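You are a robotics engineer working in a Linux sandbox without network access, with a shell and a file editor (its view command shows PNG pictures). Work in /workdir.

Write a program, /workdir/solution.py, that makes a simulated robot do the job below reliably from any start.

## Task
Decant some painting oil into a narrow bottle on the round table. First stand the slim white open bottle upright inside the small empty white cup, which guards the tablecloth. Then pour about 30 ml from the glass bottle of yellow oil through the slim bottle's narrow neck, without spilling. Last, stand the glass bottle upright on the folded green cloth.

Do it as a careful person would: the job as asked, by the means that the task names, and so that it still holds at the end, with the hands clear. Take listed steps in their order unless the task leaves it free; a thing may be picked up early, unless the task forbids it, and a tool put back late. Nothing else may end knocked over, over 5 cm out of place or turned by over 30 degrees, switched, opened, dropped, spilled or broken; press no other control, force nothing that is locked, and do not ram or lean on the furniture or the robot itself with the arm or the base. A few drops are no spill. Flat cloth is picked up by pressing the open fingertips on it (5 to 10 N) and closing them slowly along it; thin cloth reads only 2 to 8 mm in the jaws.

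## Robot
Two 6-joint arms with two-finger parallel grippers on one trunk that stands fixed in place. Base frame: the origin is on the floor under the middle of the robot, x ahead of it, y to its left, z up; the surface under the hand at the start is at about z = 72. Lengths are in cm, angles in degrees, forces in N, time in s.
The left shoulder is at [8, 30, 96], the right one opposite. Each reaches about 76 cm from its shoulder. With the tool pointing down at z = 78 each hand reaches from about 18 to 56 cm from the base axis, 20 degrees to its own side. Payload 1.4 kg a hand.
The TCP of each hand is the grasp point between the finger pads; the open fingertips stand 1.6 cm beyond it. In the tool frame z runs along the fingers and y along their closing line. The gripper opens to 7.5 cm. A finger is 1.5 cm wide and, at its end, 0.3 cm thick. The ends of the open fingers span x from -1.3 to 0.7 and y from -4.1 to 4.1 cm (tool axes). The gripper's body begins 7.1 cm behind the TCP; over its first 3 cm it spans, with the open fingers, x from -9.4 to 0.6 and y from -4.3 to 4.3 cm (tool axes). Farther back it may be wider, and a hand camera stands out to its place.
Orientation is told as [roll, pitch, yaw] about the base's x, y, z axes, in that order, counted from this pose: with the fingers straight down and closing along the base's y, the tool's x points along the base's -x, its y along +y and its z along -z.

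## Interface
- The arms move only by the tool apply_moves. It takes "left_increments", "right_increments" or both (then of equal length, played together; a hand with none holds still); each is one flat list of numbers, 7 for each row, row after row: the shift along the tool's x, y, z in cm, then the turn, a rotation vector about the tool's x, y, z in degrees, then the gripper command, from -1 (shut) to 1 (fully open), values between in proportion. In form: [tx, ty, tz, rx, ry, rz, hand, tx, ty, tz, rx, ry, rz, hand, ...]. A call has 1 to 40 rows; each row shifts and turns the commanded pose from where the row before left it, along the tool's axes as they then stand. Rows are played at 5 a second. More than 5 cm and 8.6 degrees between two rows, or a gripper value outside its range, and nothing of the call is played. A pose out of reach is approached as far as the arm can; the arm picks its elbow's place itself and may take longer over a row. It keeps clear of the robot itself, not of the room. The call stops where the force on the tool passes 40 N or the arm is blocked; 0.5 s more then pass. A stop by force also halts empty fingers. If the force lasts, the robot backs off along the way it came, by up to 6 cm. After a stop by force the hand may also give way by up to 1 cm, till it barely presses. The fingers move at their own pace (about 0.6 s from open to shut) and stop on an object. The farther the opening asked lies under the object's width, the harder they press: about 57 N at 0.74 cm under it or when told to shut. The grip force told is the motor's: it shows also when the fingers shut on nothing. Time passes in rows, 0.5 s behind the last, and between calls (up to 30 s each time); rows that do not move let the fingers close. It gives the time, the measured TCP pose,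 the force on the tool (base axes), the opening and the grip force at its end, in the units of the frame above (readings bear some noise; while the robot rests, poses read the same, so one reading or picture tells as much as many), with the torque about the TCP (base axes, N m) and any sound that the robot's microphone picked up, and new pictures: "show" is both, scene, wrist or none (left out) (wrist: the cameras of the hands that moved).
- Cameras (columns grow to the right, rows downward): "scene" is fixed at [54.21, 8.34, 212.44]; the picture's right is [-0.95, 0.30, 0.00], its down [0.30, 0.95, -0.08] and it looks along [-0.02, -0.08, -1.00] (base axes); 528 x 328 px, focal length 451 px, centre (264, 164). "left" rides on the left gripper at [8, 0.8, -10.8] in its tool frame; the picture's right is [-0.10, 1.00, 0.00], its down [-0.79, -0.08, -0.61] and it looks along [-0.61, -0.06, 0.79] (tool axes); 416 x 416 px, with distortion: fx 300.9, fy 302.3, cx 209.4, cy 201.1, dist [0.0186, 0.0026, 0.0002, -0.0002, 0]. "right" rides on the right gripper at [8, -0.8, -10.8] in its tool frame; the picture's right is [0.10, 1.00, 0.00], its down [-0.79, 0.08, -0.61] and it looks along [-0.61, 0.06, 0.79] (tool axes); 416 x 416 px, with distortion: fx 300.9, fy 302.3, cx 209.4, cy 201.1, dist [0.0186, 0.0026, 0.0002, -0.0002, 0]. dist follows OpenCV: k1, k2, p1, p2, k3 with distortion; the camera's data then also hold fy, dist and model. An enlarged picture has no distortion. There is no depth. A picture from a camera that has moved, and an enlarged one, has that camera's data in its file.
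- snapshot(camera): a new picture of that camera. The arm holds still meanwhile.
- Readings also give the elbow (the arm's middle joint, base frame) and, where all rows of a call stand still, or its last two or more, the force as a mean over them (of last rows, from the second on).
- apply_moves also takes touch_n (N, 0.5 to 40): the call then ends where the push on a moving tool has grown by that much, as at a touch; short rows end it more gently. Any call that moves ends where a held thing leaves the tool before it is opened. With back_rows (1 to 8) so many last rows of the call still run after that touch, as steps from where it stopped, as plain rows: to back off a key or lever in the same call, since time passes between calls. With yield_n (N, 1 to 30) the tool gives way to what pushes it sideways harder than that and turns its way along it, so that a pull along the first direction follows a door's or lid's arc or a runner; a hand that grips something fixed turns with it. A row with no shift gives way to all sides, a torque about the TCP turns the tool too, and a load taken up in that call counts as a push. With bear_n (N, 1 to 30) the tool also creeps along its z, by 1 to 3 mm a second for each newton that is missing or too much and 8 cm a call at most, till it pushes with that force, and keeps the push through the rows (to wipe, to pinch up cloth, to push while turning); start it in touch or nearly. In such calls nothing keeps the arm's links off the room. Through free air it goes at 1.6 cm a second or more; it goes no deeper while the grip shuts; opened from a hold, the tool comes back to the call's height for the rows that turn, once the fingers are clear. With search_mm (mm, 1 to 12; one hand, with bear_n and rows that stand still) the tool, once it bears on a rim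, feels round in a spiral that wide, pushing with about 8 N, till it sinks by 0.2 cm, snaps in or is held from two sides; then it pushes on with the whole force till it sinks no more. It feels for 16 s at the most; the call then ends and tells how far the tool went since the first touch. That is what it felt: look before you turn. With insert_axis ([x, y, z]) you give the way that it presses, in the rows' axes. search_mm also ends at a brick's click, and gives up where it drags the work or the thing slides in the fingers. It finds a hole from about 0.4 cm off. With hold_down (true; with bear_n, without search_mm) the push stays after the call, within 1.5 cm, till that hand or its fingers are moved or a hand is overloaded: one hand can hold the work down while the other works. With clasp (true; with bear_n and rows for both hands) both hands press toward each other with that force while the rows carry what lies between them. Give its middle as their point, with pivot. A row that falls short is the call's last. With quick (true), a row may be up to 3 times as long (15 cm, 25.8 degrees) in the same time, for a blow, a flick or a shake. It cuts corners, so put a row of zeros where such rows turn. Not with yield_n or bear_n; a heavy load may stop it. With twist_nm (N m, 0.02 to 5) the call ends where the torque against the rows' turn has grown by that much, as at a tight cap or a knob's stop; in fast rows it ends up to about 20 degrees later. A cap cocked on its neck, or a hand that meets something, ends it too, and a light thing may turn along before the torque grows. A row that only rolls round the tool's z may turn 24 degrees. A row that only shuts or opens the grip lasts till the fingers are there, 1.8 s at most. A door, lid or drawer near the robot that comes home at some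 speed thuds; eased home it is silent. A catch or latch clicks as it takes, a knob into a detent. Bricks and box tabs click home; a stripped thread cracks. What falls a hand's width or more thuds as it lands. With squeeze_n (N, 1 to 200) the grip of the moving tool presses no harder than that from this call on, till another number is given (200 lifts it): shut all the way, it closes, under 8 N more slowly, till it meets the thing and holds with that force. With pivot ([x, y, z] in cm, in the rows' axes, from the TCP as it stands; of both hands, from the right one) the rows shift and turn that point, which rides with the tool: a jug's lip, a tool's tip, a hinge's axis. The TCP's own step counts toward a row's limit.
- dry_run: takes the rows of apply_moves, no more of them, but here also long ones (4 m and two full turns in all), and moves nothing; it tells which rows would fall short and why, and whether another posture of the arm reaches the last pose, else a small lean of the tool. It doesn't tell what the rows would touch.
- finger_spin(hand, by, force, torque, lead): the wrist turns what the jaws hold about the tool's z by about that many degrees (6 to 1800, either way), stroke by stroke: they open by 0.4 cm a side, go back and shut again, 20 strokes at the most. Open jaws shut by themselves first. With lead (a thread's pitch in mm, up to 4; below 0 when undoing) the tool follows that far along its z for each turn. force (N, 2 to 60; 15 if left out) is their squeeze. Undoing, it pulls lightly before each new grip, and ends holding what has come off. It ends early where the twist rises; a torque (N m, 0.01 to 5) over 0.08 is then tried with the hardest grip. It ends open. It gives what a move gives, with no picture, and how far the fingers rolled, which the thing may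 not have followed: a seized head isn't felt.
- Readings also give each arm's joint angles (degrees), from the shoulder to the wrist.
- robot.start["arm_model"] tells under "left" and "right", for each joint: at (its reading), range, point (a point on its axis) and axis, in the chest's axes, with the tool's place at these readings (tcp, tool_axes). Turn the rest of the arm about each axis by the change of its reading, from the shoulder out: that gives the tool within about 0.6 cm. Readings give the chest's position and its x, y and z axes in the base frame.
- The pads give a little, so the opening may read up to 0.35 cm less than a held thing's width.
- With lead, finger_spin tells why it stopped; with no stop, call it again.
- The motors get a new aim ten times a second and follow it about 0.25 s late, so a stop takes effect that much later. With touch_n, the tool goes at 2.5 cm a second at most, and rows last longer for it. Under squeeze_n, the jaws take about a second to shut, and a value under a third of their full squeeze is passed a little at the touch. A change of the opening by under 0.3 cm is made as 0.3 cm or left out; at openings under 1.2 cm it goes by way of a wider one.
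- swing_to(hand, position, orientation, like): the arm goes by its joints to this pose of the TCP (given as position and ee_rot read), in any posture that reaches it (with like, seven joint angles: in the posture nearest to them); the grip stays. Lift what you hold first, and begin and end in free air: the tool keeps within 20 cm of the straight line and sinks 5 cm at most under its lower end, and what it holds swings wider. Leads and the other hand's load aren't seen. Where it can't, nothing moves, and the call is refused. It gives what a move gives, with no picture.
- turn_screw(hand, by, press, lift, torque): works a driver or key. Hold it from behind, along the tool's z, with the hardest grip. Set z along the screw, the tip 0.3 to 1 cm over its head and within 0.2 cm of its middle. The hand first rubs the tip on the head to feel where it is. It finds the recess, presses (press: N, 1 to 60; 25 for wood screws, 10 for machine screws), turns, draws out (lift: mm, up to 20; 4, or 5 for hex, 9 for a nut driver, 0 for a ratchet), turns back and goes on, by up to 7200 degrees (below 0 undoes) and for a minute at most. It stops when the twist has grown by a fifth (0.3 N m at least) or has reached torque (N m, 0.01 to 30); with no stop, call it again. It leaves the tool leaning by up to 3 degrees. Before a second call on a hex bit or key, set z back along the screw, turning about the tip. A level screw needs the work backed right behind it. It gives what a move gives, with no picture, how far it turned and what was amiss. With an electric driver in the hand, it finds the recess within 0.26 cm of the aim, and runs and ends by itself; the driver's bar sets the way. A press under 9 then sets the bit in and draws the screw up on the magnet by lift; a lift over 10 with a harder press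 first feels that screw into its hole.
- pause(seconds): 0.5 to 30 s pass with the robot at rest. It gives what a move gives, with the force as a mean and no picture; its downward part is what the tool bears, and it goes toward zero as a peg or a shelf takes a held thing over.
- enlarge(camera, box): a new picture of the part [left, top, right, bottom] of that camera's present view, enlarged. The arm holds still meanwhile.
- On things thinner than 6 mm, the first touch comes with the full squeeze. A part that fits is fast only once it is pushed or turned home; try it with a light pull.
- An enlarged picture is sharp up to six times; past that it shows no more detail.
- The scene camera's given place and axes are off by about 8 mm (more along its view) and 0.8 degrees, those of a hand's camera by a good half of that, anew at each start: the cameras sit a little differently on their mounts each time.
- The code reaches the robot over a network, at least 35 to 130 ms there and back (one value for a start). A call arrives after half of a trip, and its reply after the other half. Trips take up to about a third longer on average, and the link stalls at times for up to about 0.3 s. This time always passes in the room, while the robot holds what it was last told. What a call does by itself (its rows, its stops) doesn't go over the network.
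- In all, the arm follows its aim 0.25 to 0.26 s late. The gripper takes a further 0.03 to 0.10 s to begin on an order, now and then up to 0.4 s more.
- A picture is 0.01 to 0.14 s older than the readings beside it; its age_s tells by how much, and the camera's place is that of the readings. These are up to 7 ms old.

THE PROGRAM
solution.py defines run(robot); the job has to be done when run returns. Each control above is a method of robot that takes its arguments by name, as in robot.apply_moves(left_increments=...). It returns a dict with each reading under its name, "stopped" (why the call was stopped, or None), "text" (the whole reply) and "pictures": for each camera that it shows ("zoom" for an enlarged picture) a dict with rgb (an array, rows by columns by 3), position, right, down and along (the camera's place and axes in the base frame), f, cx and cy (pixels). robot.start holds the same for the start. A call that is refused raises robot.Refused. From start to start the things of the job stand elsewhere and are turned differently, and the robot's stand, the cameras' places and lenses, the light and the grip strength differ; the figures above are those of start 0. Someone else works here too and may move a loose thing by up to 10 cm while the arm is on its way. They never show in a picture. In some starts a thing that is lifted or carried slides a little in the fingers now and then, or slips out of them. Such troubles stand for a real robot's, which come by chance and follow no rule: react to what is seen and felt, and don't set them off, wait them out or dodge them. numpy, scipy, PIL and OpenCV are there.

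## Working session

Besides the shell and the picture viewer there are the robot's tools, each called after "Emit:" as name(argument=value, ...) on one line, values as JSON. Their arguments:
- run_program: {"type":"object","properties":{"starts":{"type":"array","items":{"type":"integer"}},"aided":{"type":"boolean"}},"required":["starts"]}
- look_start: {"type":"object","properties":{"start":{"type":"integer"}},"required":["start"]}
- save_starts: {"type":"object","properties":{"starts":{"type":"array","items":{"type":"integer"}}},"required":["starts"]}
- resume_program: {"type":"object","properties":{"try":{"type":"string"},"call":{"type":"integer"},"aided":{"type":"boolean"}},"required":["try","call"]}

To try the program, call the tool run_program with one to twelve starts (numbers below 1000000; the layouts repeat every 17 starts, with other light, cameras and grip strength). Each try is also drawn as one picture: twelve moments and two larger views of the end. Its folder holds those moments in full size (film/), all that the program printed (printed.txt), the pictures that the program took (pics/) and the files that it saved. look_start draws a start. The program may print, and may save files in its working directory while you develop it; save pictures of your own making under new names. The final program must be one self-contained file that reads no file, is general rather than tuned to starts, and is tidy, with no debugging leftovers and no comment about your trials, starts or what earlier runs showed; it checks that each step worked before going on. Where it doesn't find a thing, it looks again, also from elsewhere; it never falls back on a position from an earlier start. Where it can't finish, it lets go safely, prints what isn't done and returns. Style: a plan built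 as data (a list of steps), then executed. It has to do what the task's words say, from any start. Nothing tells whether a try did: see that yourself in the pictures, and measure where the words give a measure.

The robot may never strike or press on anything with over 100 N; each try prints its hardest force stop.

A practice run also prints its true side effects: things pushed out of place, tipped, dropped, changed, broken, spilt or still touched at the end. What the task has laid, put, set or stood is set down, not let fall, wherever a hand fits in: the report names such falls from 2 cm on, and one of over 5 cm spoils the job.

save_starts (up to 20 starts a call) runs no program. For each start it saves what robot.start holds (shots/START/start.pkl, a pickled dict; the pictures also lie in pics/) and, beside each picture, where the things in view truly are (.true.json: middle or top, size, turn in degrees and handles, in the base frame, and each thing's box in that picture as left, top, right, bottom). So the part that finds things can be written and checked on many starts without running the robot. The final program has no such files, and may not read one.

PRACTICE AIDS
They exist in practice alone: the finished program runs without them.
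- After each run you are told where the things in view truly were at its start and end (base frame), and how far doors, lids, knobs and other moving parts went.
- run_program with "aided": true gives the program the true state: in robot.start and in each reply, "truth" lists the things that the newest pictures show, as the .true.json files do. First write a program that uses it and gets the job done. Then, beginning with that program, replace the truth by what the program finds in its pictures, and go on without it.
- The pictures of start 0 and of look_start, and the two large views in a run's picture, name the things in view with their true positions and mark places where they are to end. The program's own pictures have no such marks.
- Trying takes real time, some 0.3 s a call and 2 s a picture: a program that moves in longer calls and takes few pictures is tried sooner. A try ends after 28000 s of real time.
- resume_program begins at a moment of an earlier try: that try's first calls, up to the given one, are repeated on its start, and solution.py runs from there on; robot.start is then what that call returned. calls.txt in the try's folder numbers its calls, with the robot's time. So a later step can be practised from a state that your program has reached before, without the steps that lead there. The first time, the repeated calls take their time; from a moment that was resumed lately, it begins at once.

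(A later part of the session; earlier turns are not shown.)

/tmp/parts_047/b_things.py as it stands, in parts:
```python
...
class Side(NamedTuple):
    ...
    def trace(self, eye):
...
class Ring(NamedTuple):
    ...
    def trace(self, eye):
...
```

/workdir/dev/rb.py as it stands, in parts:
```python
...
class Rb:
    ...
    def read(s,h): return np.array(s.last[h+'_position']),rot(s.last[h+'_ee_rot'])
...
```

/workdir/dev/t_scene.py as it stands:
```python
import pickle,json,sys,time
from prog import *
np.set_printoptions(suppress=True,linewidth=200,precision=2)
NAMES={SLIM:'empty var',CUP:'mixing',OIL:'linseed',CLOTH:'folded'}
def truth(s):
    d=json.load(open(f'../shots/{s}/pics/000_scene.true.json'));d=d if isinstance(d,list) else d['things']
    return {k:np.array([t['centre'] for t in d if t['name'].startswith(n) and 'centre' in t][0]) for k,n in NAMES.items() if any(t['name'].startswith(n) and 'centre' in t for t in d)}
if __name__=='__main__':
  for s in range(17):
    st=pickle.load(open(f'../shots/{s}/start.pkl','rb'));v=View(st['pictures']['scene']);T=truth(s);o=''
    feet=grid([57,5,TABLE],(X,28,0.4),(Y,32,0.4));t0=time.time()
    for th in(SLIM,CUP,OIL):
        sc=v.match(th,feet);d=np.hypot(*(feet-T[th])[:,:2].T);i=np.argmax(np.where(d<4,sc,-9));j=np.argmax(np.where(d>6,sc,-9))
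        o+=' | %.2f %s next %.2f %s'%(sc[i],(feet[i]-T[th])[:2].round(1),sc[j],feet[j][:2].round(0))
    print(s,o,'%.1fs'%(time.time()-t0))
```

```bash
cd /workdir; cat dev/parts/e_table.py; cat runs/048_start239/printed.txt; tail -n +60 runs/048_start239/calls.txt | cut -c1-260 | head -70; ls runs/048_start239
```

```text
# ---------------------------------------------------------------- the table: finding things and ways

class Table:
    """Knows where things stand, and moves the arms among them."""

    CENTRE = np.array([55.0, 2.0, TABLE])

    def __init__(self, robot):
        self.link = Link(robot)
        self.arms = self.left, self.right = Arm(self.link, "left"), Arm(self.link, "right")
        self.places = {}
        self.spots = {}             # where the scene camera last had each thing
        self.misses = {}            # from such a spot to where a hand found the thing
        self.offset = np.zeros(3)   # the one of these that the places go by
        self.marks = {}             # how well each thing matched when it was first found
        self.views = {}             # the overview in which each thing was last found
        self.doubts = []            # places where a close look did not confirm a thing
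        self.unsure = set()
        self.nested = False         # the slim bottle is in the cup
        self.overview = View(robot.start["pictures"]["scene"])

    def note(self, thing, place):
        if thing is CUP and self.nested:
            self.places[SLIM] = self.places[SLIM] + place - self.places[CUP]
        self.places[thing] = place
        self.unsure.discard(thing)

    def loose(self):
        """The things that stand on the table by themselves."""
        away = [arm.held for arm in self.arms] + [SLIM] * self.nested
        return [thing for thing in (OIL, CUP, SLIM, CLOTH) if thing not in away]

    def missing(self):
        return [thing for thing in self.loose() if thing not in self.places or thing in self.unsure]

    def survey(self):
        """Search the whole table for the missing things, from one view after another."""
        feet = grid(self.CENTRE, (X, 27, 0.5), (Y, 38, 0.5))
        for view, offset in self._overviews():
            for thing in self.missing():
                score, place = self._search(view, thing, feet, offset)
                if score > thing.enough:
                    self._spot(thing, place, view)
                    self.marks.setdefault(thing, score)
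            if not self.missing():
                return
        raise Trouble(f"the {self.missing()[0].name} is not to be seen")

    def watch(self):
        """Follow things that have been moved, as far as the scene camera shows them."""
        view = self.scene()
        for thing in self.loose():
            feet = grid([*(self.places[thing] - self.offset)[:2], TABLE], (X, 12, 0.5), (Y, 12, 0.5))
            score, place = self._search(view, thing, feet, self.offset)
            if score > max(thing.enough, 0.85 * self.marks[thing]):
                self._spot(thing, place, view)

    def anchor(self, thing):
        """A hand has measured this thing from close by: learn from it how far the scene camera is off."""
        miss = (self.places[thing] - self.spots[thing]) * [1, 1, 0]
        if np.linalg.norm(miss) < 4.5:
            self.misses[thing] = miss
            self.go_by(miss, thing)

    def go_by(self, offset, measured=None):
        for thing in set(self.loose()) - {measured}:
            self.note(thing, self.places[thing] + offset - self.offset)
        self.offset = offset

    def shifted(self, thing, place):
        """A hand has brought a thing to a new place."""
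        self.places[thing], self.spots[thing] = place, place - self.offset

    def _spot(self, thing, place, view):
        self.note(thing, place)
        self.spots[thing], self.views[thing] = place - self.offset, view

    def scene(self):
        return View(self.link.call("snapshot", camera="scene")["pictures"]["scene"])

    def _search(self, view, thing, feet, offset):
        """The best match among these places, those that a close look has not confirmed counting less."""
        scores, places, trust = view.match(thing, feet), feet + offset, np.ones(len(feet))
        for other in set(self.loose()) - set(self.missing()) - {thing}:
            if CLOTH not in (thing, other):
                scores[apart(places, self.places[other]) < 4.0] = 0
        for doubted, place in self.doubts:
            if doubted is thing and thing in self.unsure:
                trust[apart(places, place) < 4.5] *= 0.85
        best = np.argmax(scores + (scores > thing.enough) * trust * 10 * scores)
        return scores[best], places[best]

    def _overviews(self):
        yield self.scene(), self.offset
        free = [arm for arm in self.arms if not arm.held]
        for arm in free:
            self.park(arm)
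        yield self.scene(), self.offset
        for arm in free:
            self.take_viewpoint(arm, self.CENTRE, 48, 50, dip=8)
            view = arm.view()
            self.park(arm)
            yield view, np.zeros(3)

    def free_spots(self, place):
        """Pairs of a penalty and a spot of bare tablecloth near a place."""
        for spot in grid([*place[:2], TABLE], (X, 9, 3), (Y, 9, 3)):
            patch = grid(spot - self.offset, (X, 4, 0.5), (Y, 4, 0.5))
            covered = np.mean(self.overview.sample(self.overview.maps["solid"], patch))
            if covered < 0.05 and apart(spot, self.places[CLOTH]) > 15:
                yield 0.2 + apart(spot, place) / 15, spot

    def sight(self, arm, thing, half, half_up=2.5, lean=3.0, guise=None, view=None):
        """Measure a standing thing (or its guise) with a hand's camera, in a box around where it is thought to be."""
        view, expected = view or arm.view(), Pose(self.places[thing])
        spread, axes = (half, half, min(0.8, 1.5 * half_up), lean), box(half, half_up, min(0.5, half / 6))
        try:
            sighting = view.locate(guise or thing, expected, arm.pose.p, spread, *axes)
        except Trouble:
            self.doubts.append((thing, expected.p))
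            self.unsure.add(thing)
            raise
        self.note(thing, sighting.place)
        self.anchor(thing)
        return sighting

    def inspect(self, arm, thing, distance=31, rise=35, dip=10):
        """Take a close look at a thing, following it if it is moved."""
        for _ in range(4):
            before = self.places[thing]
            self.take_viewpoint(arm, before + 0.55 * thing.height * UP, distance, rise, dip, subject=(thing,))
            self.watch()
            expected = self.places[thing]
            if apart(expected, before) > 4.5:
                continue
            view = arm.view()
            try:
                sighting = self.sight(arm, thing, 4.5, view=view)
            except Trouble:
                sighting = self.sight(arm, thing, 13, view=view)
            if apart(sighting.place, expected) < 5:
                arm.level_by(sighting.seen)
                return
        raise Trouble(f"the {thing.name} does not stay in place")

    def room(self, arm, spheres, spare=()):
        """The least distance from these spheres to the table, the things not spared and the other arm."""
        centres, radii = spheres[:, :3], spheres[:, 3]
        gaps = [centres[:, 2] - TABLE]
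        for thing, place in self.places.items():
            for radius, height in () if thing in spare else CYLINDERS[thing]:
                out, over = apart(centres, place) - radius, centres[:, 2] - TABLE - height
                gaps.append(np.where(out > 0, np.hypot(out, np.maximum(over, 0)), np.maximum(out, over)))
        other = self.left if arm is self.right else self.right
        body = other.spheres(other.aim)
        gaps.append((cdist(centres, body[:, :3]) - body[:, 3]).min(1) - 1.5)
        return (np.min(gaps, 0) - radii).min()

    def hidden(self, arm, eye, target, width, subject):
        """How far anything but the subject reaches into a line of sight of this half width."""
        line = [(*(target + share * (eye - target)), width) for share in np.linspace(0.3, 0.8, 5)]
        return max(0.0, -self.room(arm, np.array(line), subject))

    def choose(self, arm, options, purpose, spare=()):
        """Of options (penalty, poses, result), the result whose poses leave the arm most slack and room."""
        ranked = []
        for penalty, poses, result in options:
            joints = [arm.joints(pose) for pose in poses]
            slack = min(map(arm.slack, joints))
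            if slack > 0:
                ranked.append((min(slack, 12) / 12 - penalty, joints, result))
        best, choice = -math.inf, None
        for worth, joints, result in sorted(ranked, key=lambda entry: -entry[0]):
            if worth > best:
                room = min(self.room(arm, arm.spheres(q), spare) for q in joints)
                worth -= 2 * max(0, 1 - room / 3) + 2 * max(0, 1 - room / 1.5)
                if room > 0.2 and worth > best:
                    best, choice = worth, result
        if choice is None:
            raise OutOfReach(f"the {arm.side} hand cannot get into place to {purpose}")
        return choice

    def take_viewpoint(self, arm, target, distance, rise, dip, subject=()):
        """Bring a camera to look at target from about this distance and angle above it, past what the hand holds."""
        def options():
            home = bearing(arm.base - target)
            for swerve, farther, higher in product(range(-40, 41, 10), (0, 4, -3, 8, 14), (0, 10, 20, -7)):
                way = cos(rise + higher) * heading(home + swerve) + sin(rise + higher) * UP
                hidden = self.hidden(arm, target + 28 * way, target, 4.0, subject)
                for aside in (-21, 21) if arm.held else (0,):
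                    pose = arm.aiming(target + (distance + farther) * way, target, dip, aside)
                    yield abs(swerve + aside) / 200 + abs(farther) / 25 + abs(higher) / 40 + hidden / 3, [pose], pose

        self.travel(arm, self.choose(arm, options(), "look"))

    def park(self, arm):
        self.travel(arm, Pose(arm.base * [0, 1.1, 0] + [31, 0, TABLE + 27], hand_axes(0, 0)))

    def travel(self, arm, goal):
        """Go to a pose by the way, direct or raised or drawn in, that keeps best clear of everything."""
        def detours(pose):
            inward = heading(bearing(arm.base - pose.p))
            shifts = (7 * UP, 14 * UP, 10 * inward, 9 * inward + 9 * UP, -10 * pose.R[:, 2])
            joints = [arm.joints(pose.moved(shift)) for shift in shifts]
            return [[]] + [[q] for q in joints if arm.slack(q) > 0]

        def rooms(route):
            return np.array([self.room(arm, arm.spheres(q)) for q in joint_path(route, 4.0)])

        def carelessness(route):
            """The open oil bottle is carried low, and never tilted much more than it has to be."""
            loads = [arm.pose_at(q) @ arm.grasp for q in joint_path(route, 4.0)]
            if max(load.tilt for load in loads) > max(50, arm.load.tilt, (goal @ arm.grasp).tilt) + 3:
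                return math.inf
            return 0.6 * sum(max(0.0, load.p[2] - TABLE - 9) for load in loads)

        def cost(route):
            return np.sum(np.maximum(5 - rooms(route), 0) ** 3 + 0.5) + (carelessness(route) if arm.held is OIL else 0)

        end = arm.joints(goal)
        if np.abs(end - arm.aim).max() < 0.5:
            return
        ways = product(detours(arm.pose_at(arm.aim)), detours(goal))
        routes = [[arm.aim, *first, *last, end] for first, last in ways]
        route = routes[0] if cost(routes[0]) < 30 else min(routes, key=cost)
        gaps = rooms(route)
        if cost(route) == math.inf or gaps.min() < min(0, gaps[0], gaps[-1]) - 0.3:
            raise Trouble(f"the {arm.side} hand finds no free way")
        path = joint_path(route, 2.0 if arm.held else 3.5, eased=True)
        arm.follow(path)
        if np.linalg.norm(arm.pose.p - goal.p) > 2.2:
            arm.follow(path[::-1], learn=False)
            raise Trouble(f"the {arm.side} hand is held up on its way")


def joint_path(route, step, eased=False):
    """Joint angles along a route, about step degrees apart; eased, it starts and ends slowly."""
    marks = np.cumsum([0] + [np.max(np.abs(b - a) * [1, 1, 1, 0.7, 0.7, 0.5]) for a, b in zip(route, route[1:])])
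    shares = np.linspace(0, 1, int(marks[-1] / step * (1.4 if eased else 1)) + 3)
    if eased:
        shares = (1 - np.cos(np.pi * shares)) / 2
    return np.transpose([np.interp(shares * marks[-1], marks, joint) for joint in np.transpose(route)])
find the things
pick up the slim bottle
stand the slim bottle in the cup
see that it stands upright
pick up the oil bottle
pour 30 ml into the slim bottle
pouring is broken off: stopped in row 6 (right hand): the arm was blocked; the commanded pose is now the measured one
setback: the slim bottle's mouth is not where it was expected
free the hands after a setback
setback: the right hand's way is out of reach
free the hands after a setback
setback: the right hand's way is out of reach
free the hands after a setback
setback: the right hand's way is out of reach
free the hands after a setback
setback: the right hand's way is out of reach
free the hands after a setback
setback: the right hand's way is out of reach
not done: free the hands after a setback; see that it stands upright; pour 30 ml into the slim bottle; stand the oil bottle on the cloth; take the hands clear
60 134.5 s snapshot
61 135.9 s enlarge
62 138.4 s apply_moves
63 138.4 s snapshot
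64 139.3 s enlarge
65 141.9 s apply_moves
66 142.0 s snapshot
67 142.5 s enlarge
68 144.4 s apply_moves
69 144.5 s snapshot
70 145.9 s enlarge
71 147.6 s apply_moves
72 147.7 s snapshot
73 149.4 s enlarge
74 151.4 s apply_moves
75 151.5 s snapshot
76 152.1 s enlarge
77 152.4 s snapshot
78 154.5 s apply_moves
79 154.6 s snapshot
80 156.6 s apply_moves
81 156.6 s snapshot
82 157.2 s enlarge
83 159.6 s apply_moves
84 161.5 s apply_moves
85 163.6 s pause
86 163.7 s enlarge
87 169.7 s apply_moves
88 169.7 s snapshot
89 173.4 s apply_moves
90 176.2 s apply_moves
91 180.6 s apply_moves
92 188.1 s apply_moves
93 194.8 s apply_moves
94 194.8 s snapshot
95 197.2 s apply_moves
96 198.8 s apply_moves
97 200.2 s apply_moves
98 201.7 s apply_moves
99 203.3 s apply_moves
100 204.9 s apply_moves
101 206.4 s apply_moves
102 207.8 s apply_moves
103 209.4 s apply_moves
104 210.9 s apply_moves
105 212.9 s apply_moves
106 215.7 s apply_moves
107 221.7 s apply_moves
calls.txt
film
film.png
pics
printed.txt
solution.py
```

```bash
cd /workdir; cat dev/t_gap3.py; cat dev/t_gap4.py; cat dev/t_stance.py; cat dev/harness.py; cat dev/stub.py
```

```text
import glob,re,sys,numpy as np
np.set_printoptions(suppress=True,precision=1,linewidth=200)
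def nums(s): return [float(x) for x in re.findall(r'-?\d+\.?\d*',s)]
for run in sys.argv[1:]:
    L=open('/workdir/runs/%s/trace.txt'%run).read().split('\n');st=None;print(run)
    for i,l in enumerate(L):
        if 'STANCE' in l: st=1
        if 'stand the oil' in l: break
        if ' GAP ' in l and st and ' T [' in L[i+1]:
            q=np.array(nums(l.split(' q [')[1])[:6]);s=np.array(nums(l.split('sag [')[1])[:6]);rot,pos=nums(l.split('GAP')[1])[:2];tr=nums(l.split('trim')[1])[:6]
            dq=np.array(nums(L[i+1].split('dq [')[1])[:6]);T=nums(L[i+1].split(' T [')[1])
            print(' ',l.split()[0],'tilt',int(T[3]),'pos',pos,'gap',-q[1:4],'dq',dq[1:4],'sag',-s[1:4],'trim',np.array(tr))
import glob,re,sys,numpy as np
np.set_printoptions(suppress=True,precision=2,linewidth=200)
def nums(s): return [float(x) for x in re.findall(r'-?\d+\.?\d*',s)]
for run in sys.argv[1:]:
    L=open('/workdir/runs/%s/trace.txt'%run).read().split('\n');st=None;g=[];a=[];V=[]
    for i,l in enumerate(L):
        if 'STANCE' in l: st=1
        if 'stand the oil' in l: break
        if 'GAUGE' in l: V.append(nums(l.split(' V ')[1])[0])
        if 'AIM' in l and 'true' in l and V: a.append(nums(l.split('true')[1])[:3]+[len(V)])
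        if ' GAP ' in l and st and ' T [' in L[i+1] and nums(L[i+1].split(' T [')[1])[3]>45 and 'blocked' not in L[i-1]: g.append(nums(l.split('GAP')[1])[:2]+nums(l.split(' q [')[1])[1:4])
    g=np.array(g);a=np.array(a);b=a[4:] if len(a)>5 else a
    print(run,'V %.0f'%V[0],'rot max %.1f mean %.1f pos max %.1f mean %.1f'%(g[:,0].max(),g[:,0].mean(),g[:,1].max(),g[:,1].mean()),'q',-g[:,2:].mean(0),'| lip mean',b[:,:3].mean(0),'sd',b[:,:3].std(0),'lowest %.2f'%a[:,2].min(),'n',len(g))
import pickle,sys
from prog import *
from t_scene import truth
np.set_printoptions(suppress=True,linewidth=200,precision=1)
def setup(s):
    class R: start=pickle.load(open(f'../shots/{s}/start.pkl','rb'))
    J=Job(R);T=truth(s);J.places={t:np.array([*T[t][:2],TABLE]) for t in(CUP,CLOTH)};J.places[SLIM]=J.places[CUP].copy();J.nested=True
    J.origins[OIL]=np.array([*T[OIL][:2],TABLE])
    a=J.right;a.held=OIL;a.mass=.32
    hand=Pose([0,0,7.1],hand_axes(270,42-90));g=hand.inverse();axis=unit(g.R[:,2]*[1,0,1]);toward=unit(axis*axis[2]-UP)
    a.grasp=Pose(g.at(10)-10*axis,np.stack([toward,np.cross(axis,toward),axis],1));J.link.readings['right_opening']=5.6
    J.left.aim=J.left.joints(Pose(J.left.base*[0,1.1,0]+[31,0,TABLE+27],hand_axes(0,0)))
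    return J
if __name__=='__main__':
  for s in range(17):
    J=setup(s);a=J.right;P=Pour(J,a,J.left);o='%2d %s now %d %d %d |'%(s,J.places[CUP][:2],P.course,P.twist,P.first_tilt)
    q=a.joints(P._hand_pose(P.course,P.twist,78,0));o+=' %.1f |'%np.linalg.norm(a._sag(q))
    for tw in(5,15,25,35,45):
        best=None
        for c in range(110,200,5):
            qs=[a.joints(P._hand_pose(c,tw,t,r)) for t,r in((52,2.6),(70,2),(90,0))];sl=min(map(a.slack,qs))
            n=max(np.linalg.norm(a._sag(q)) for q in qs)
            w=min(sl,10)/12-max(0,n-3.6)-abs(c-150)/150
            if best is None or w>best[0]: best=(w,c,sl,n)
        o+=' %d: c%d sl%3.0f n%.1f |'%(tw,*best[1:])
    print(o)
"""Runs prog.run with logging: trace.txt (text), trace.pkl (pictures and arguments), ov/*.png (overlays)."""
import pickle,os,sys,time,traceback
import prog
from prog import *
from draw import overlay
np.set_printoptions(suppress=True,linewidth=220,precision=2)
NAMES={LABELLED:'linseed',KNOWN_MOUTH:'empty var',SHADED:'empty var',SLIM:'empty var',CUP:'mixing',OIL:'linseed',CLOTH:'folded',NECK:'empty var',MOUTH:'empty var',COLLAR:'linseed',BAND:'linseed',RIM:'mixing'}
class Proxy:
    Refused=None
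    def __init__(s,r):
        s.r=r;s.start=r.start;s.Refused=r.Refused;s.truth={};s.n=0;s.clock=0;s.note(r.start)
    def note(s,rep):
        s.clock=rep.get('clock',s.clock)
        for t in rep.get('truth') or []:
            if 'centre' in t and t['name'].startswith(tuple(NAMES.values())):
                o=s.truth.get(t['name']);s.truth[t['name']]=t
                held=[a.held for a in ARMS if a.held]
                if o and not any(t['name'].startswith(NAMES[h]) for h in held):
                    d=np.subtract(t['centre'],o['centre'])
                    if np.linalg.norm(d)>0.5 or abs(t.get('tilt',0)-o.get('tilt',0))>3: log('MOVED',t['name'],np.array(o['centre']),'->',np.array(t['centre']),'tilt',t.get('tilt'))
    def T(s,th):
        t=[t for k,t in s.truth.items() if k.startswith(NAMES.get(th,'?'))];return t[0] if t else None
    def __getattr__(s,k):
        f=getattr(s.r,k)
        def g(**kw):
            rep=f(**kw);s.n+=1;s.note(rep)
            if k not in KEYS: KEYS.add(k);log('KEYS',k,'right_position' in rep,'left_position' in rep,rep.get('right_ee_rot'))
            extra=[l for l in rep['text'].split('\n') if any(w in l for w in('reach','stopped','sound','heard','thud'))]
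            if extra: log('   TEXT',*extra)
            return rep
        return g
KEYS=set();SC=[];LAST=[None];HELD=set();LOG=[];REC=[];ARMS=[];P=None
def log(*a): LOG.append('%d t%.0f '%((P.n,P.clock) if P else (0,0))+' '.join(('%.2f'%x if isinstance(x,float) else str(x)) for x in a))
def wrap(cls,name):
    def deco(f):
        old=getattr(cls,name);setattr(cls,name,lambda *a,**k:f(old,*a,**k))
    return deco
DONE=False
def install():
    @wrap(View,'__init__')
    def _(old,s,picture,correction=Pose()):
        old(s,picture,correction);LAST[0]=s;s.pic=picture;s.corr=correction;s.n=P.n;s.marks=[];REC.append(dict(n=P.n,pic=picture,corr=(correction.p,correction.R),marks=s.marks,truth=dict(P.truth)))
    @wrap(View,'fit')
    def _(old,s,*a,**k):
        s.lastfit=old(s,*a,**k);s.fits=getattr(s,'fits',[])+[s.lastfit];return s.lastfit
    @wrap(View,'match')
    def _(old,s,*a,**k):
        r=old(s,*a,**k);s.lastscore=r.max();return r
    @wrap(View,'locate')
    def _(old,s,thing,expected,pivot,spread,*axes):
        s.fits=[];f=None
        try: f=old(s,thing,expected,pivot,spread,*axes);return f
        finally:
            f=f or max(s.fits,key=lambda x:x.quality);key=[k for k,v in vars(prog).items() if v is thing][0]
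            s.marks.append(dict(thing=key,expected=(expected.p,expected.R),pivot=pivot,spread=spread,axes=axes,seen=(f.seen.p,f.seen.R),q=f.quality,score=s.lastscore))
            t=P.T(thing);tr=''
            if t and thing in(LABELLED,SHADED,SLIM,CUP,OIL,RIM): tr='true-place %s'%(np.array([*t['centre'][:2],t['foot_top_z'][0]])-f.place)
            log('  see',key,'sc',float(s.lastscore),'q',float(f.quality),'(%s)'%' '.join('%.2f'%x.quality for x in s.fits),'d',f.place-expected.p,'lean',turn_vector(f.seen.R@expected.R.T).round(1),tr)
    @wrap(Arm,'__init__')
    def _(old,s,*a):
        old(s,*a);ARMS.append(s);log('mount',s.side,s.mount.p)
    @wrap(Arm,'follow')
    def _(old,s,path,learn=True):
        try: return old(s,path,learn)
        finally: log(s.side[0],len(path),'at',s.pose.p.round(1),'err',s.pose.p-s.pose_at(path[-1]).p,'dq',(s.joints(s.pose)-path[-1]).round(1),'sl %.0f'%s.slack(path[-1]),'op',s.opening,*(('T',np.array(P.T(s.held)['centre']),P.T(s.held).get('tilt')) if s.held and P.T(s.held) else ()))
    @wrap(Arm,'_play')
    def _(old,s,commands,**k):
        try: return old(s,commands,**k)
        finally:
            if s.held is OIL and s.mass:
                c=commands[-1];r=s.link.readings
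                log('  GAP %.1f cm %.1f'%(c.angle_to(s.reading),np.linalg.norm(c.p-s.reading.p)),'lead %.1f'%c.angle_to(s.chain(s.aim)[1]),'q',(s.joints(c@s.bend)-s.joints(s.pose)).round(1),'sag',s._sag(s.aim).round(1),'trim',s.trim[0,1:4].round(1),s.trim[1,1:4].round(1),'F',r['right_ft_force'])
    @wrap(Arm,'close_on')
    def _(old,s,*a):
        try: return old(s,*a)
        finally: log('GRIP',s.opening,s.grasp and s.grasp.inverse().p,'bend',turn_vector(s.bend.R))
    def where(s):
        return ['%s %s%s'%(t.name[:4],s.places[t][:2].round(1),'e%s'%(np.array(P.T(t)['centre'][:2])-s.places[t][:2]).round(1) if P.T(t) else '') for t in s.loose() if t in s.places]
    @wrap(Table,'_search')
    def _(old,s,view,thing,*a):
        r=old(s,view,thing,*a);SC.append('%.2f'%r[0]);view.marks.append(dict(spot=r[1]-a[1],name=[k for k,v in vars(prog).items() if v is thing][0]));return r
    for nm in('survey','watch'):
        @wrap(Table,nm)
        def _(old,s,nm=nm):
            SC.clear()
            try: old(s)
            finally: log(nm,*SC,*where(s))
    prog.PLAN[1]=prog.PLAN[1]._replace(act=Table.survey)
    @wrap(Job,'check_cloth')
    def _(old,s):
        try: old(s)
        finally:
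            pts=grid(s.places[CLOTH]-s.offset,(X,18,1),(Y,18,1));a,b=(v.sample(v.maps['green'],pts) for v in (s.views[CLOTH],LAST[0]))
            log('CLOTH changed',int(np.sum(a*b<-0.6)),'green',int(np.sum(b>0.5)),'true',P.T(CLOTH) and np.subtract(P.T(CLOTH)['centre'],P.T(OIL)['centre']));LAST[0].marks.append(dict(spot=s.places[CLOTH]-s.offset,name='CLOTH'))
    @wrap(Arm,'view')
    def _(old,s,frame=None):
        v=old(s,frame);t=s.held and P.T(s.held)
        if t and frame is None:
            h=(s.load.inverse()@np.array(t['centre']))-s.held.height/2*UP;log('  inhand true-own',h,'tilt',t['tilt'],'own %.0f'%s.load.tilt)
        return v
    oldt=prog.track_slim
    def ts(arm,view):
        E=arm.load;oldt(arm,view);f=view.lastfit;log('  flanks q',float(f.quality),'foot',(f.seen.p-E.p)@E.R,'d',(f.place-E.p)@E.R)
    prog.track_slim=ts
    oldc=prog.track_collar
    def tc(arm,view):
        E=arm.load;view.lastfit=Sighting(E,E.p,0.0)
        try: oldc(arm,view)
        finally:
            f=view.lastfit;log('  see COLLAR sc',float(view.lastscore),'q',float(f.quality),'d',(f.seen.p-E.p)@E.R)
            view.marks.append(dict(thing='COLLAR',expected=(E.p,E.R),pivot=arm.pose.p,spread=None,axes=None,seen=(arm.load.p,arm.load.R),q=f.quality,score=view.lastscore))
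    prog.track_collar=tc
    @wrap(Arm,'hold_at')
    def _(old,s,pose,**k):
        g=s.grasp;old(s,pose,**k)
        if g is not None and s.held in HELD:
            d=s.grasp.inverse().p-g.inverse().p
            if np.linalg.norm(d)>0.3 or g.angle_to(s.grasp)>2: log('SLID',s.held.name,d,float(g.angle_to(s.grasp)))
        HELD.add(s.held)
    @wrap(Pour,'aim')
    def _(old,s,*a):
        r=old(s,*a);B=s.arm.load;F=turn(s.course*UP);t,m=P.T(OIL),P.T(SLIM);tr=''
        if t and m:
            Bt=Pose(R=turn(bearing(B.R[:,2])*UP)@turn(t['tilt']*Y));Bt=Bt.moved(np.array(t['centre'])-Bt.at(7.15));tr='true %s tilt %s'%((lip_of(Bt)-m['centre']-7.5*UP)@F,t['tilt'])
        log('AIM gap',(lip_of(B)-s.mouth)@F,'tilt %.1f'%B.tilt,'mouth',s.mouth,tr);return r
    oldl=prog.oil_level
    def lvl(view,b):
        r=oldl(view,b);view.marks.append(dict(level=r,bottle=(b.p,b.R)));return r
    prog.oil_level=lvl
    @wrap(Pour,'gauge')
    def _(old,s):
        r=old(s);t=s.arm.load.tilt;L=LAST[0].marks[-1]['level'];log('GAUGE tilt %.1f level %.2f head %.2f V %.1f'%(t,L,L-brim(t),r),'off',s.collar_offset,'poured %.1f'%(s.full-r) if s.full else '');return r
    @wrap(Pour,'approach')
    def _(old,s):
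        log('STANCE',s.course,s.twist,s.first_tilt,'watch',s.watcher.pose@s.watcher.lens-s.table.places[SLIM]-15*UP);return old(s)
    prog.print=lambda *a:(log('##',*a),print(*a) if ':' in a[0] or a[0].startswith('done') else 0)
def run(robot):
    global P,DONE
    P=Proxy(robot);LOG.clear();REC.clear();ARMS.clear();HELD.clear()
    if not DONE:
        install();DONE=True
        if os.path.exists('/workdir/dev/extra.py'): exec(open('/workdir/dev/extra.py').read(),globals())
    try: prog.run(P)
    except Exception: log(traceback.format_exc());print(traceback.format_exc()[-300:])
    finally:
        open('trace.txt','w').write('\n'.join(LOG)+'\n');pickle.dump(REC,open('trace.pkl','wb'))
import sys
sys.path.insert(0,'/workdir/dev')
from harness import run
```

```bash
cd /workdir/dev; python t_gap4.py $(cd ../runs; ls -d 047_* 046_*); grep -h STANCE ../runs/047_*/trace.txt ../runs/046_*/trace.txt; python t_gap3.py 047_start205 | head -60; timeout 400 python t_stance.py
```

```text
046_start205 V 207 rot max 7.0 mean 6.3 pos max 4.5 mean 4.2 q [1.28 1.27 3.75] | lip mean [-0.18  0.07  1.96] sd [0.21 0.1  0.33] lowest 1.62 n 4
047_start103 V 196 rot max 6.1 mean 5.2 pos max 4.2 mean 3.3 q [0.8  0.99 3.37] | lip mean [-0.05 -0.1   1.15] sd [0.13 0.1  0.38] lowest 0.57 n 23
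047_start120 V 213 rot max 6.6 mean 5.7 pos max 4.4 mean 3.4 q [0.87 0.63 4.15] | lip mean [-0.03 -0.15  1.42] sd [0.16 0.1  0.28] lowest 0.43 n 22
047_start145 V 209 rot max 6.7 mean 5.8 pos max 4.3 mean 3.5 q [0.86 0.62 4.23] | lip mean [-0.11  0.06  1.4 ] sd [0.1  0.11 0.32] lowest 0.52 n 22
047_start163 V 207 rot max 6.5 mean 5.8 pos max 4.1 mean 3.5 q [0.79 0.84 4.01] | lip mean [0.06 0.3  1.26] sd [0.11 0.12 0.23] lowest 0.89 n 33
047_start205 V 209 rot max 6.3 mean 5.5 pos max 3.7 mean 3.3 q [0.81 0.78 3.85] | lip mean [-0.06 -0.04  1.26] sd [0.09 0.11 0.22] lowest 0.94 n 25
55 t108 STANCE 160 15 52 watch [-8.08 26.5  -0.97]
55 t109 STANCE 165 10 52 watch [-9.96 25.6  -0.31]
53 t117 STANCE 145 10 64 watch [-8.81 27.92 -0.86]
57 t119 STANCE 155 10 64 watch [-5.2  27.   -1.71]
55 t114 STANCE 160 15 52 watch [-5.5  27.04 -0.32]
55 t110 STANCE 165 10 52 watch [-10.05  25.75  -0.4 ]
047_start205
  59 tilt 49 pos 3.7 gap [1.2 1.  3.4] dq [0.5 0.4 0.8] sag [1.6 1.  3.7] trim [-0.  -0.3 -0.1 -0.  -0.2  0.1]
  62 tilt 54 pos 3.5 gap [1.1 0.9 3.4] dq [0.3 0.3 0.2] sag [1.6 1.  4. ] trim [-0.2 -0.4 -0.5 -0.3 -0.5 -0.1]
  65 tilt 60 pos 3.3 gap [1.  0.4 4.1] dq [ 0.3 -0.2  0.8] sag [1.6 1.1 4.1] trim [-0.4 -0.5 -0.7 -0.4 -0.7 -0.2]
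  68 tilt 63 pos 3.7 gap [0.8 1.1 4.2] dq [0.1 0.5 0.6] sag [1.6 1.1 4.2] trim [-0.5 -0.4 -1.2 -0.5 -0.6 -0.4]
  71 tilt 67 pos 3.0 gap [1.  0.4 3.7] dq [ 0.2 -0.2 -0.2] sag [1.6 1.1 4.3] trim [-0.6 -0.6 -1.5 -0.5 -0.9 -0.6]
  74 tilt 68 pos 3.3 gap [1.  0.6 3.8] dq [ 0.2  0.  -0.1] sag [1.6 1.1 4.3] trim [-0.7 -0.5 -1.4 -0.6 -0.7 -0.5]
  77 tilt 69 pos 3.4 gap [0.9 0.9 3.7] dq [ 0.1  0.3 -0.2] sag [1.6 1.1 4.3] trim [-0.8 -0.5 -1.3 -0.6 -0.7 -0.5]
  81 tilt 71 pos 3.3 gap [0.5 1.1 3.9] dq [-0.2  0.5  0.1] sag [1.6 1.1 4.4] trim [-0.9 -0.6 -1.2 -0.7 -0.9 -0.5]
  84 tilt 73 pos 3.3 gap [0.6 1.  3.8] dq [-0.1  0.4 -0.1] sag [1.6 1.1 4.4] trim [-0.8 -0.8 -1.3 -0.6 -1.2 -0.5]
  87 tilt 74 pos 3.6 gap [1.  0.8 4.1] dq [0.2 0.2 0.2] sag [1.6 1.1 4.4] trim [-0.7 -0.9 -1.2 -0.6 -1.4 -0.5]
  90 tilt 74 pos 3.3 gap [0.7 0.7 4.2] dq [-0.   0.1  0.2] sag [1.6 1.1 4.4] trim [-0.8 -0.9 -1.3 -0.6 -1.5 -0.5]
  93 tilt 75 pos 3.2 gap [0.8 0.8 3.5] dq [ 0.1  0.2 -0.5] sag [1.6 1.1 4.4] trim [-0.8 -1.  -1.5 -0.6 -1.6 -0.6]
  96 tilt 76 pos 3.2 gap [0.6 1.  3.8] dq [-0.1  0.4 -0. ] sag [1.6 1.1 4.4] trim [-0.9 -1.  -1.1 -0.7 -1.7 -0.4]
  99 tilt 77 pos 3.1 gap [0.8 0.5 4. ] dq [ 0.  -0.1  0.1] sag [1.6 1.1 4.4] trim [-0.8 -1.2 -1.1 -0.6 -1.9 -0.4]
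  102 tilt 76 pos 3.2 gap [0.7 0.8 4. ] dq [-0.1  0.2  0.1] sag [1.6 1.1 4.4] trim [-0.8 -1.1 -1.2 -0.6 -1.9 -0.4]
  105 tilt 77 pos 3.2 gap [0.7 0.7 3.8] dq [-0.   0.1 -0.1] sag [1.6 1.1 4.4] trim [-0.8 -1.2 -1.2 -0.6 -1.9 -0.5]
  108 tilt 76 pos 3.7 gap [0.8 0.9 4.5] dq [0.1 0.3 0.6] sag [1.6 1.1 4.4] trim [-0.8 -1.2 -1.2 -0.5 -1.9 -0.4]
  111 tilt 78 pos 3.3 gap [0.8 0.7 4. ] dq [ 0.   0.1 -0.3] sag [1.6 1.1 4.4] trim [-0.8 -1.4 -1.3 -0.6 -2.  -0.8]
  114 tilt 78 pos 3.5 gap [0.8 1.  3.9] dq [ 0.   0.4 -0.2] sag [1.6 1.1 4.4] trim [-0.8 -1.4 -1.2 -0.6 -2.  -0.7]
  117 tilt 67 pos 3.1 gap [0.5 0.9 3.8] dq [-0.2  0.3 -0.1] sag [1.6 1.1 4.3] trim [-0.8 -1.7 -1.1 -0.6 -2.1 -0.6]
  120 tilt 69 pos 3.5 gap [0.9 1.  3.8] dq [ 0.1  0.4 -0. ] sag [1.6 1.1 4.3] trim [-0.8 -1.9 -1.1 -0.5 -2.2 -0.5]
  123 tilt 72 pos 2.6 gap [0.5 0.6 3.6] dq [-0.3  0.  -0.3] sag [1.6 1.1 4.3] trim [-0.8 -2.  -1.1 -0.5 -2.5 -0.5]
  126 tilt 72 pos 3.0 gap [0.8 0.6 3.5] dq [ 0.1  0.1 -0.3] sag [1.6 1.1 4.4] trim [-0.7 -2.  -0.9 -0.4 -2.5 -0.4]
  129 tilt 73 pos 3.0 gap [0.9 0.3 4. ] dq [ 0.1 -0.3  0.3] sag [1.6 1.1 4.4] trim [-0.7 -2.  -0.7 -0.4 -2.5 -0.3]
  132 tilt 50 pos 3.3 gap [0.8 0.9 3.8] dq [0.1 0.3 0.5] sag [1.6 1.  3.9] trim [-0.8 -1.9 -0.9 -0.5 -2.3 -0.4]
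 0 [59.4 11.3] now 160 10 58 | 4.8 | 5: c170 sl 10 n4.8 | 15: c160 sl 10 n4.8 | 25: c145 sl  9 n4.6 | 35: c135 sl  7 n4.1 | 45: c125 sl-23 n3.5 |
 1 [56.1 16.1] now 165 10 58 | 4.8 | 5: c175 sl  7 n4.8 | 15: c160 sl  9 n4.9 | 25: c150 sl  9 n4.6 | 35: c135 sl  3 n4.0 | 45: c130 sl-23 n3.5 |
 2 [55.9  3.5] now 170 5 52 | 4.5 | 5: c190 sl 12 n3.9 | 15: c180 sl 13 n4.2 | 25: c170 sl 13 n4.4 | 35: c135 sl 12 n4.2 | 45: c125 sl 10 n3.5 |
 3 [58.3  5.4] now 170 5 52 | 4.5 | 5: c180 sl 12 n4.3 | 15: c170 sl 13 n4.6 | 25: c150 sl 17 n4.6 | 35: c135 sl 12 n4.2 | 45: c130 sl 12 n3.7 |
 4 [64.6  1.1] now 150 15 52 | 4.7 | 5: c165 sl 10 n4.6 | 15: c155 sl 10 n4.8 | 25: c140 sl 13 n4.7 | 35: c125 sl  8 n4.1 | 45: c115 sl  3 n3.5 |
 5 [62.7  7.6] now 150 15 58 | 4.7 | 5: c165 sl  8 n4.8 | 15: c150 sl  9 n4.9 | 25: c140 sl  9 n4.6 | 35: c130 sl  4 n4.1 | 45: c125 sl-23 n3.6 |
 6 [58.   6.6] now 170 5 52 | 4.6 | 5: c180 sl 12 n4.4 | 15: c170 sl 13 n4.6 | 25: c145 sl 12 n4.6 | 35: c135 sl 11 n4.2 | 45: c130 sl 11 n3.7 |
 7 [62.6  9.1] now 150 15 58 | 4.7 | 5: c165 sl  6 n4.8 | 15: c150 sl  8 n4.9 | 25: c140 sl  8 n4.6 | 35: c125 sl  1 n3.9 | 45: c125 sl-23 n3.5 |
 8 [58.1  9.7] now 175 5 52 | 4.5 | 5: c175 sl 12 n4.6 | 15: c165 sl 13 n4.8 | 25: c145 sl 10 n4.6 | 35: c140 sl 11 n4.2 | 45: c125 sl  6 n3.5 |
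 9 [66.8  6.7] now 150 5 64 | 4.9 | 5: c150 sl  2 n5.0 | 15: c140 sl  3 n4.9 | 25: c130 sl -0 n4.5 | 35: c110 sl-23 n3.5 | 45: c125 sl-23 n3.6 |
10 [61.1 17.5] now 150 5 64 | 4.9 | 5: c155 sl -1 n5.0 | 15: c140 sl -4 n4.7 | 25: c115 sl-23 n3.7 | 35: c120 sl-23 n3.5 | 45: c135 sl-23 n3.6 |
11 [58.3  5.7] now 170 5 52 | 4.5 | 5: c180 sl 12 n4.3 | 15: c170 sl 13 n4.6 | 25: c145 sl 13 n4.6 | 35: c135 sl 11 n4.2 | 45: c130 sl 12 n3.7 |
12 [55.3 13.2] now 170 10 52 | 4.7 | 5: c180 sl 11 n4.6 | 15: c170 sl 12 n4.7 | 25: c150 sl 11 n4.6 | 35: c140 sl  9 n4.1 | 45: c130 sl  7 n3.5 |
13 [52.2  2.7] now 170 5 52 | 4.5 | 5: c195 sl 19 n3.7 | 15: c195 sl  9 n3.7 | 25: c185 sl 11 n4.0 | 35: c135 sl 11 n4.1 | 45: c130 sl 14 n3.6 |
14 [58.1  8.1] now 165 10 52 | 4.6 | 5: c180 sl  9 n4.4 | 15: c170 sl 10 n4.6 | 25: c145 sl 11 n4.6 | 35: c135 sl 10 n4.1 | 45: c130 sl  8 n3.7 |
15 [61.4  6.1] now 155 15 52 | 4.7 | 5: c170 sl 11 n4.6 | 15: c160 sl 11 n4.8 | 25: c145 sl 13 n4.7 | 35: c135 sl 10 n4.2 | 45: c120 sl  5 n3.5 |
16 [64.5 14.3] now 145 5 64 | 4.9 | 5: c145 sl -4 n5.0 | 15: c135 sl -5 n4.7 | 25: c110 sl-23 n3.6 | 35: c115 sl-23 n3.5 | 45: c130 sl-23 n3.6 |
```

```bash
cd /workdir/runs; grep -l blocked */printed.txt */trace.txt 2>/dev/null; for r in 046_start205; do grep -n -B8 -A6 "blocked" $r/trace.txt | cut -c1-260 | head -60; done
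```

```text
005_start15/printed.txt
008_start15/printed.txt
016_start1/printed.txt
028_start103/printed.txt
029_start103/printed.txt
030_start103/printed.txt
031_start103/printed.txt
032_start120/printed.txt
046_start205/printed.txt
048_start239/printed.txt
016_start1/trace.txt
028_start103/trace.txt
029_start103/trace.txt
032_start120/trace.txt
046_start205/trace.txt
102-66 t139 SLID oil bottle [-0.05  0.14 -0.01] 2.45
103-66 t139   see COLLAR sc 0.59 q 0.84 d [ 0.21 -0.14  0.  ]
104-66 t139   see KNOWN_MOUTH sc 0.87 q 0.83 (0.83 0.83 0.83 0.83 0.83) d [-0.1   0.05  0.03] lean [ 2.7 -0.7  0. ] 
105-66 t139 AIM gap [-0.36  0.53  1.43] tilt 61.0 mouth [55.56 17.03 90.17] true [-0.4   0.18  1.62] tilt 61
106-67 t139   see BAND sc 0.84 q 0.98 (0.98 0.98) d [ 0.06  0.07 -0.07] lean [ 0.  -0.4  0.2] 
107-67 t139 GAUGE tilt 61.0 level -0.94 head -1.01 V 210.8 off [ 0.93 -1.02 -2.63] 
108-68 t142 MOVED empty varnish bottle [56.6 15.9 79.9] -> [53.4 17.5 79.7] tilt 36
109-68 t142 MOVED mixing cup [56.1 16.1 75.5] -> [55.7 16.3 75.9] tilt 8
110:68 t142    TEXT stopped in row 5 (right hand): the arm was blocked; the commanded pose is now the measured one
111-68 t142   GAP 12.2 cm 7.7 lead 12.2 q [-0.  -2.4 -1.4 -8.3 -0.1  0.2] sag [ 0.  -1.6 -1.  -4.2  0.   0.5] trim [-0.5 -0.1 -1.4] [-0.6 -0.  -0.8] F [1.0, 1.7, -1.3]
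112-68 t142 r 3 at [60.8 15.  87.1] err [-0.85 -0.52 -3.41] dq [0.1 1.1 0.5 4.1 0.1 0.1] sl 19 op 5.62 T [62.8 13.7 84.1] 63
113-69 t145 MOVED empty varnish bottle [53.4 17.5 79.7] -> [54.3 16.7 79.6] tilt 28
114-69 t145 MOVED mixing cup [55.7 16.3 75.9] -> [56.2 16.1 75.5] tilt 0
115-69 t145   GAP 5.7 cm 4.1 lead 6.1 q [ 0.  -0.9 -2.5 -2.2  0.6  0.6] sag [ 0.  -1.6 -1.1 -4.1  0.2  0.4] trim [-0.5 -0.1 -1.4] [-0.6 -0.  -0.8] F [-3.0, -1.9, -1.0]
116-69 t145 r 6 at [61.2 15.5 92.3] err [-0.03 -0.14 -0.18] dq [ 0.  -0.4  1.7 -1.7 -0.5 -0.3] sl 11 op 5.62 T [63.  14.3 89.1] 53
117:69 t145 ## setback: stopped in row 5 (right hand): the arm was blocked; the commanded pose is now the measured one
118-69 t145 ## free the hands after a setback
119-70 t148 l 9 at [50.6 30.6 95.8] err [ 0.08  0.13 -0.48] dq [-0.1  0.6 -0.1 -0.2  0.8 -0.2] sl 18 op 7.50
120-71 t152 l 16 at [31.  33.1 99.1] err [-0.04  0.06  0.09] dq [ 0.2  0.1 -0.3  0.4 -0.1  0.4] sl 6 op 7.50
121-72 t161   GAP 4.4 cm 3.0 lead 3.0 q [ 0.  -0.9 -2.1 -1.2  1.6  0.3] sag [ 0.  -1.2 -0.9 -2.6  1.2  0.3] trim [0. 0. 0.] [0. 0. 0.] F [-4.7, -0.8, -3.1]
122-73 t168   GAP 2.9 cm 1.7 lead 2.4 q [ 0.1 -0.6 -1.6  1.2  2.8  0.3] sag [ 0.  -0.6 -0.6 -0.8  2.4  0.1] trim [0. 0. 0.] [0. 0. 0.] F [-0.4, -0.3, -1.3]
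123-73 t168 r 58 at [ 37.1 -21.1  91.5] err [-0.13 -0.14 -0.71] dq [-0.1  0.3  1.1 -1.6 -0.7 -0.2] sl 17 op 5.62 T [ 37.7 -21.2  90. ] 3
```

```bash
cd /workdir/dev; cat > t_gap5.py <<'E'
import glob,re,sys,numpy as np,collections
np.set_printoptions(suppress=True,precision=1,linewidth=200)
def nums(s): return [float(x) for x in re.findall(r'-?\d+\.?\d*',s)]
by=collections.defaultdict(list);off=collections.defaultdict(list);bl=[]
for f in sorted(glob.glob('/workdir/runs/*/trace.txt')):
    run=f.split('/')[-2];s=int(re.findall(r'\d+',run)[1]);L=open(f).read().split('\n');prev=None
    for i,l in enumerate(L):
        if 'GAUGE' in l and 'off [' in l: off[s%17].append(nums(l.split('off [')[1])[:3])
        if ' GAP ' in l and ' q [' in l and 'sag' in l:
            try: q=np.array(nums(l.split(' q [')[1])[:6]);rot,pos=nums(l.split('GAP')[1])[:2]
            except Exception: continue
            if 'stopped' in L[i-1]:
                if 'blocked' in L[i-1]:
                    dq=np.array(nums(L[i+1].split('dq [')[1])[:6]);bl.append((run,l.split()[0],L[i-1][-110:-50],q+dq,prev))
                continue
            by[s%17].append([rot,pos,abs(q[3]),np.linalg.norm(q),abs(q[1]),abs(q[2])]);prev=q
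for k in sorted(by):
    g=np.array(by[k]);print(k,len(g),'max',g.max(0),'p95',np.percentile(g,95,axis=0),'off',np.median(off[k],0) if off[k] else '')
for b in bl: print(*b)
E
python t_gap5.py
```

```text
0 102 max [6.5 4.5 5.3 5.6 1.8 2.2] p95 [6.2 3.9 4.3 4.5 1.2 1.6] off [-0.8 -0.5 -0. ]
1 367 max [8.5 6.5 4.9 5.  2.5 2.5] p95 [6.7 4.7 4.4 4.7 1.9 1.6] off [ 1.3 -1.  -2.6]
2 175 max [6.4 3.8 4.9 5.2 1.4 2. ] p95 [5.8 3.5 4.4 4.8 1.2 1.4] off [-1.2  0.3  1.1]
3 170 max [6.4 4.  4.5 4.8 1.5 2. ] p95 [5.8 3.5 4.  4.2 1.3 1.6] off [-1.2  0.1  1.1]
4 63 max [6.6 4.4 4.3 4.6 1.7 1.7] p95 [6.5 4.2 4.2 4.6 1.4 1.4] off [-0.4  0.7 -0.4]
5 64 max [7.  4.4 4.9 5.1 1.3 2.7] p95 [6.7 4.3 4.2 4.6 1.1 2.2] off [-0.1  0.5  0.8]
6 107 max [6.7 4.3 4.4 4.8 1.6 2.5] p95 [6.4 4.  4.2 4.5 1.5 1.8] off [-0.4  0.8  0.6]
7 90 max [7.3 4.9 4.9 5.3 1.7 2.6] p95 [6.7 4.4 4.8 5.  1.5 2. ] off [ 0.3 -0.3 -1.2]
8 103 max [6.3 4.1 4.5 4.8 1.7 2. ] p95 [5.9 3.8 4.1 4.4 1.4 1.6] off [-0.2 -0.1 -1.6]
9 158 max [7.4 5.  5.  5.3 1.8 3. ] p95 [7.  4.7 4.6 4.9 1.4 2. ] off [-0.3  0.3 -0.1]
10 181 max [7.2 4.8 5.2 5.4 1.8 2.4] p95 [6.7 4.4 4.7 4.9 1.4 2. ] off [-1.6  0.4  1.5]
11 80 max [5.8 3.5 4.1 4.3 1.4 1.4] p95 [5.4 3.3 3.8 4.  1.2 1.1] off [ 0.2  0.6 -0.6]
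12 73 max [6.2 3.9 4.5 4.9 1.6 1.9] p95 [5.8 3.7 4.1 4.4 1.3 1.5] off [-0.5  0.2  0.3]
13 65 max [5.9 3.3 4.2 4.4 1.1 1.6] p95 [5.7 3.3 4.  4.2 1.  1. ] off [ 0.4 -0.1 -0.3]
14 118 max [5.8 3.7 4.3 4.5 1.4 2.8] p95 [5.6 3.4 3.9 4.1 1.  2. ] off [-0.4  0.5  0.8]
15 65 max [6.8 4.6 4.4 4.8 2.2 1.7] p95 [6.6 4.3 4.2 4.5 1.6 1.4] off [ 0.6 -0.1 -2. ]
16 222 max [6.6 4.5 4.9 5.2 1.8 2. ] p95 [6.4 4.1 4.4 4.6 1.3 1.5] off [-0.3  0.5 -0.5]
029_start103 65 65 t131    TEXT stopped in row 4 (right hand): the arm was b [-0.1 -1.8 -0.6 -4.2  0.3  0.5] [-0.1 -2.  -0.4 -4.1  0.4  0.5]
032_start120 59 59 t131    TEXT stopped in row 6 (right hand): the arm was b [ 0.  -1.  -0.8 -3.7  0.2  0.4] [-0.1 -1.3 -0.8 -3.8  0.5  0.2]
046_start205 68 68 t142    TEXT stopped in row 5 (right hand): the arm was b [ 0.1 -1.3 -0.9 -4.2  0.   0.3] [ 0.1 -1.5 -0.8 -4.7  0.1  0.3]
```

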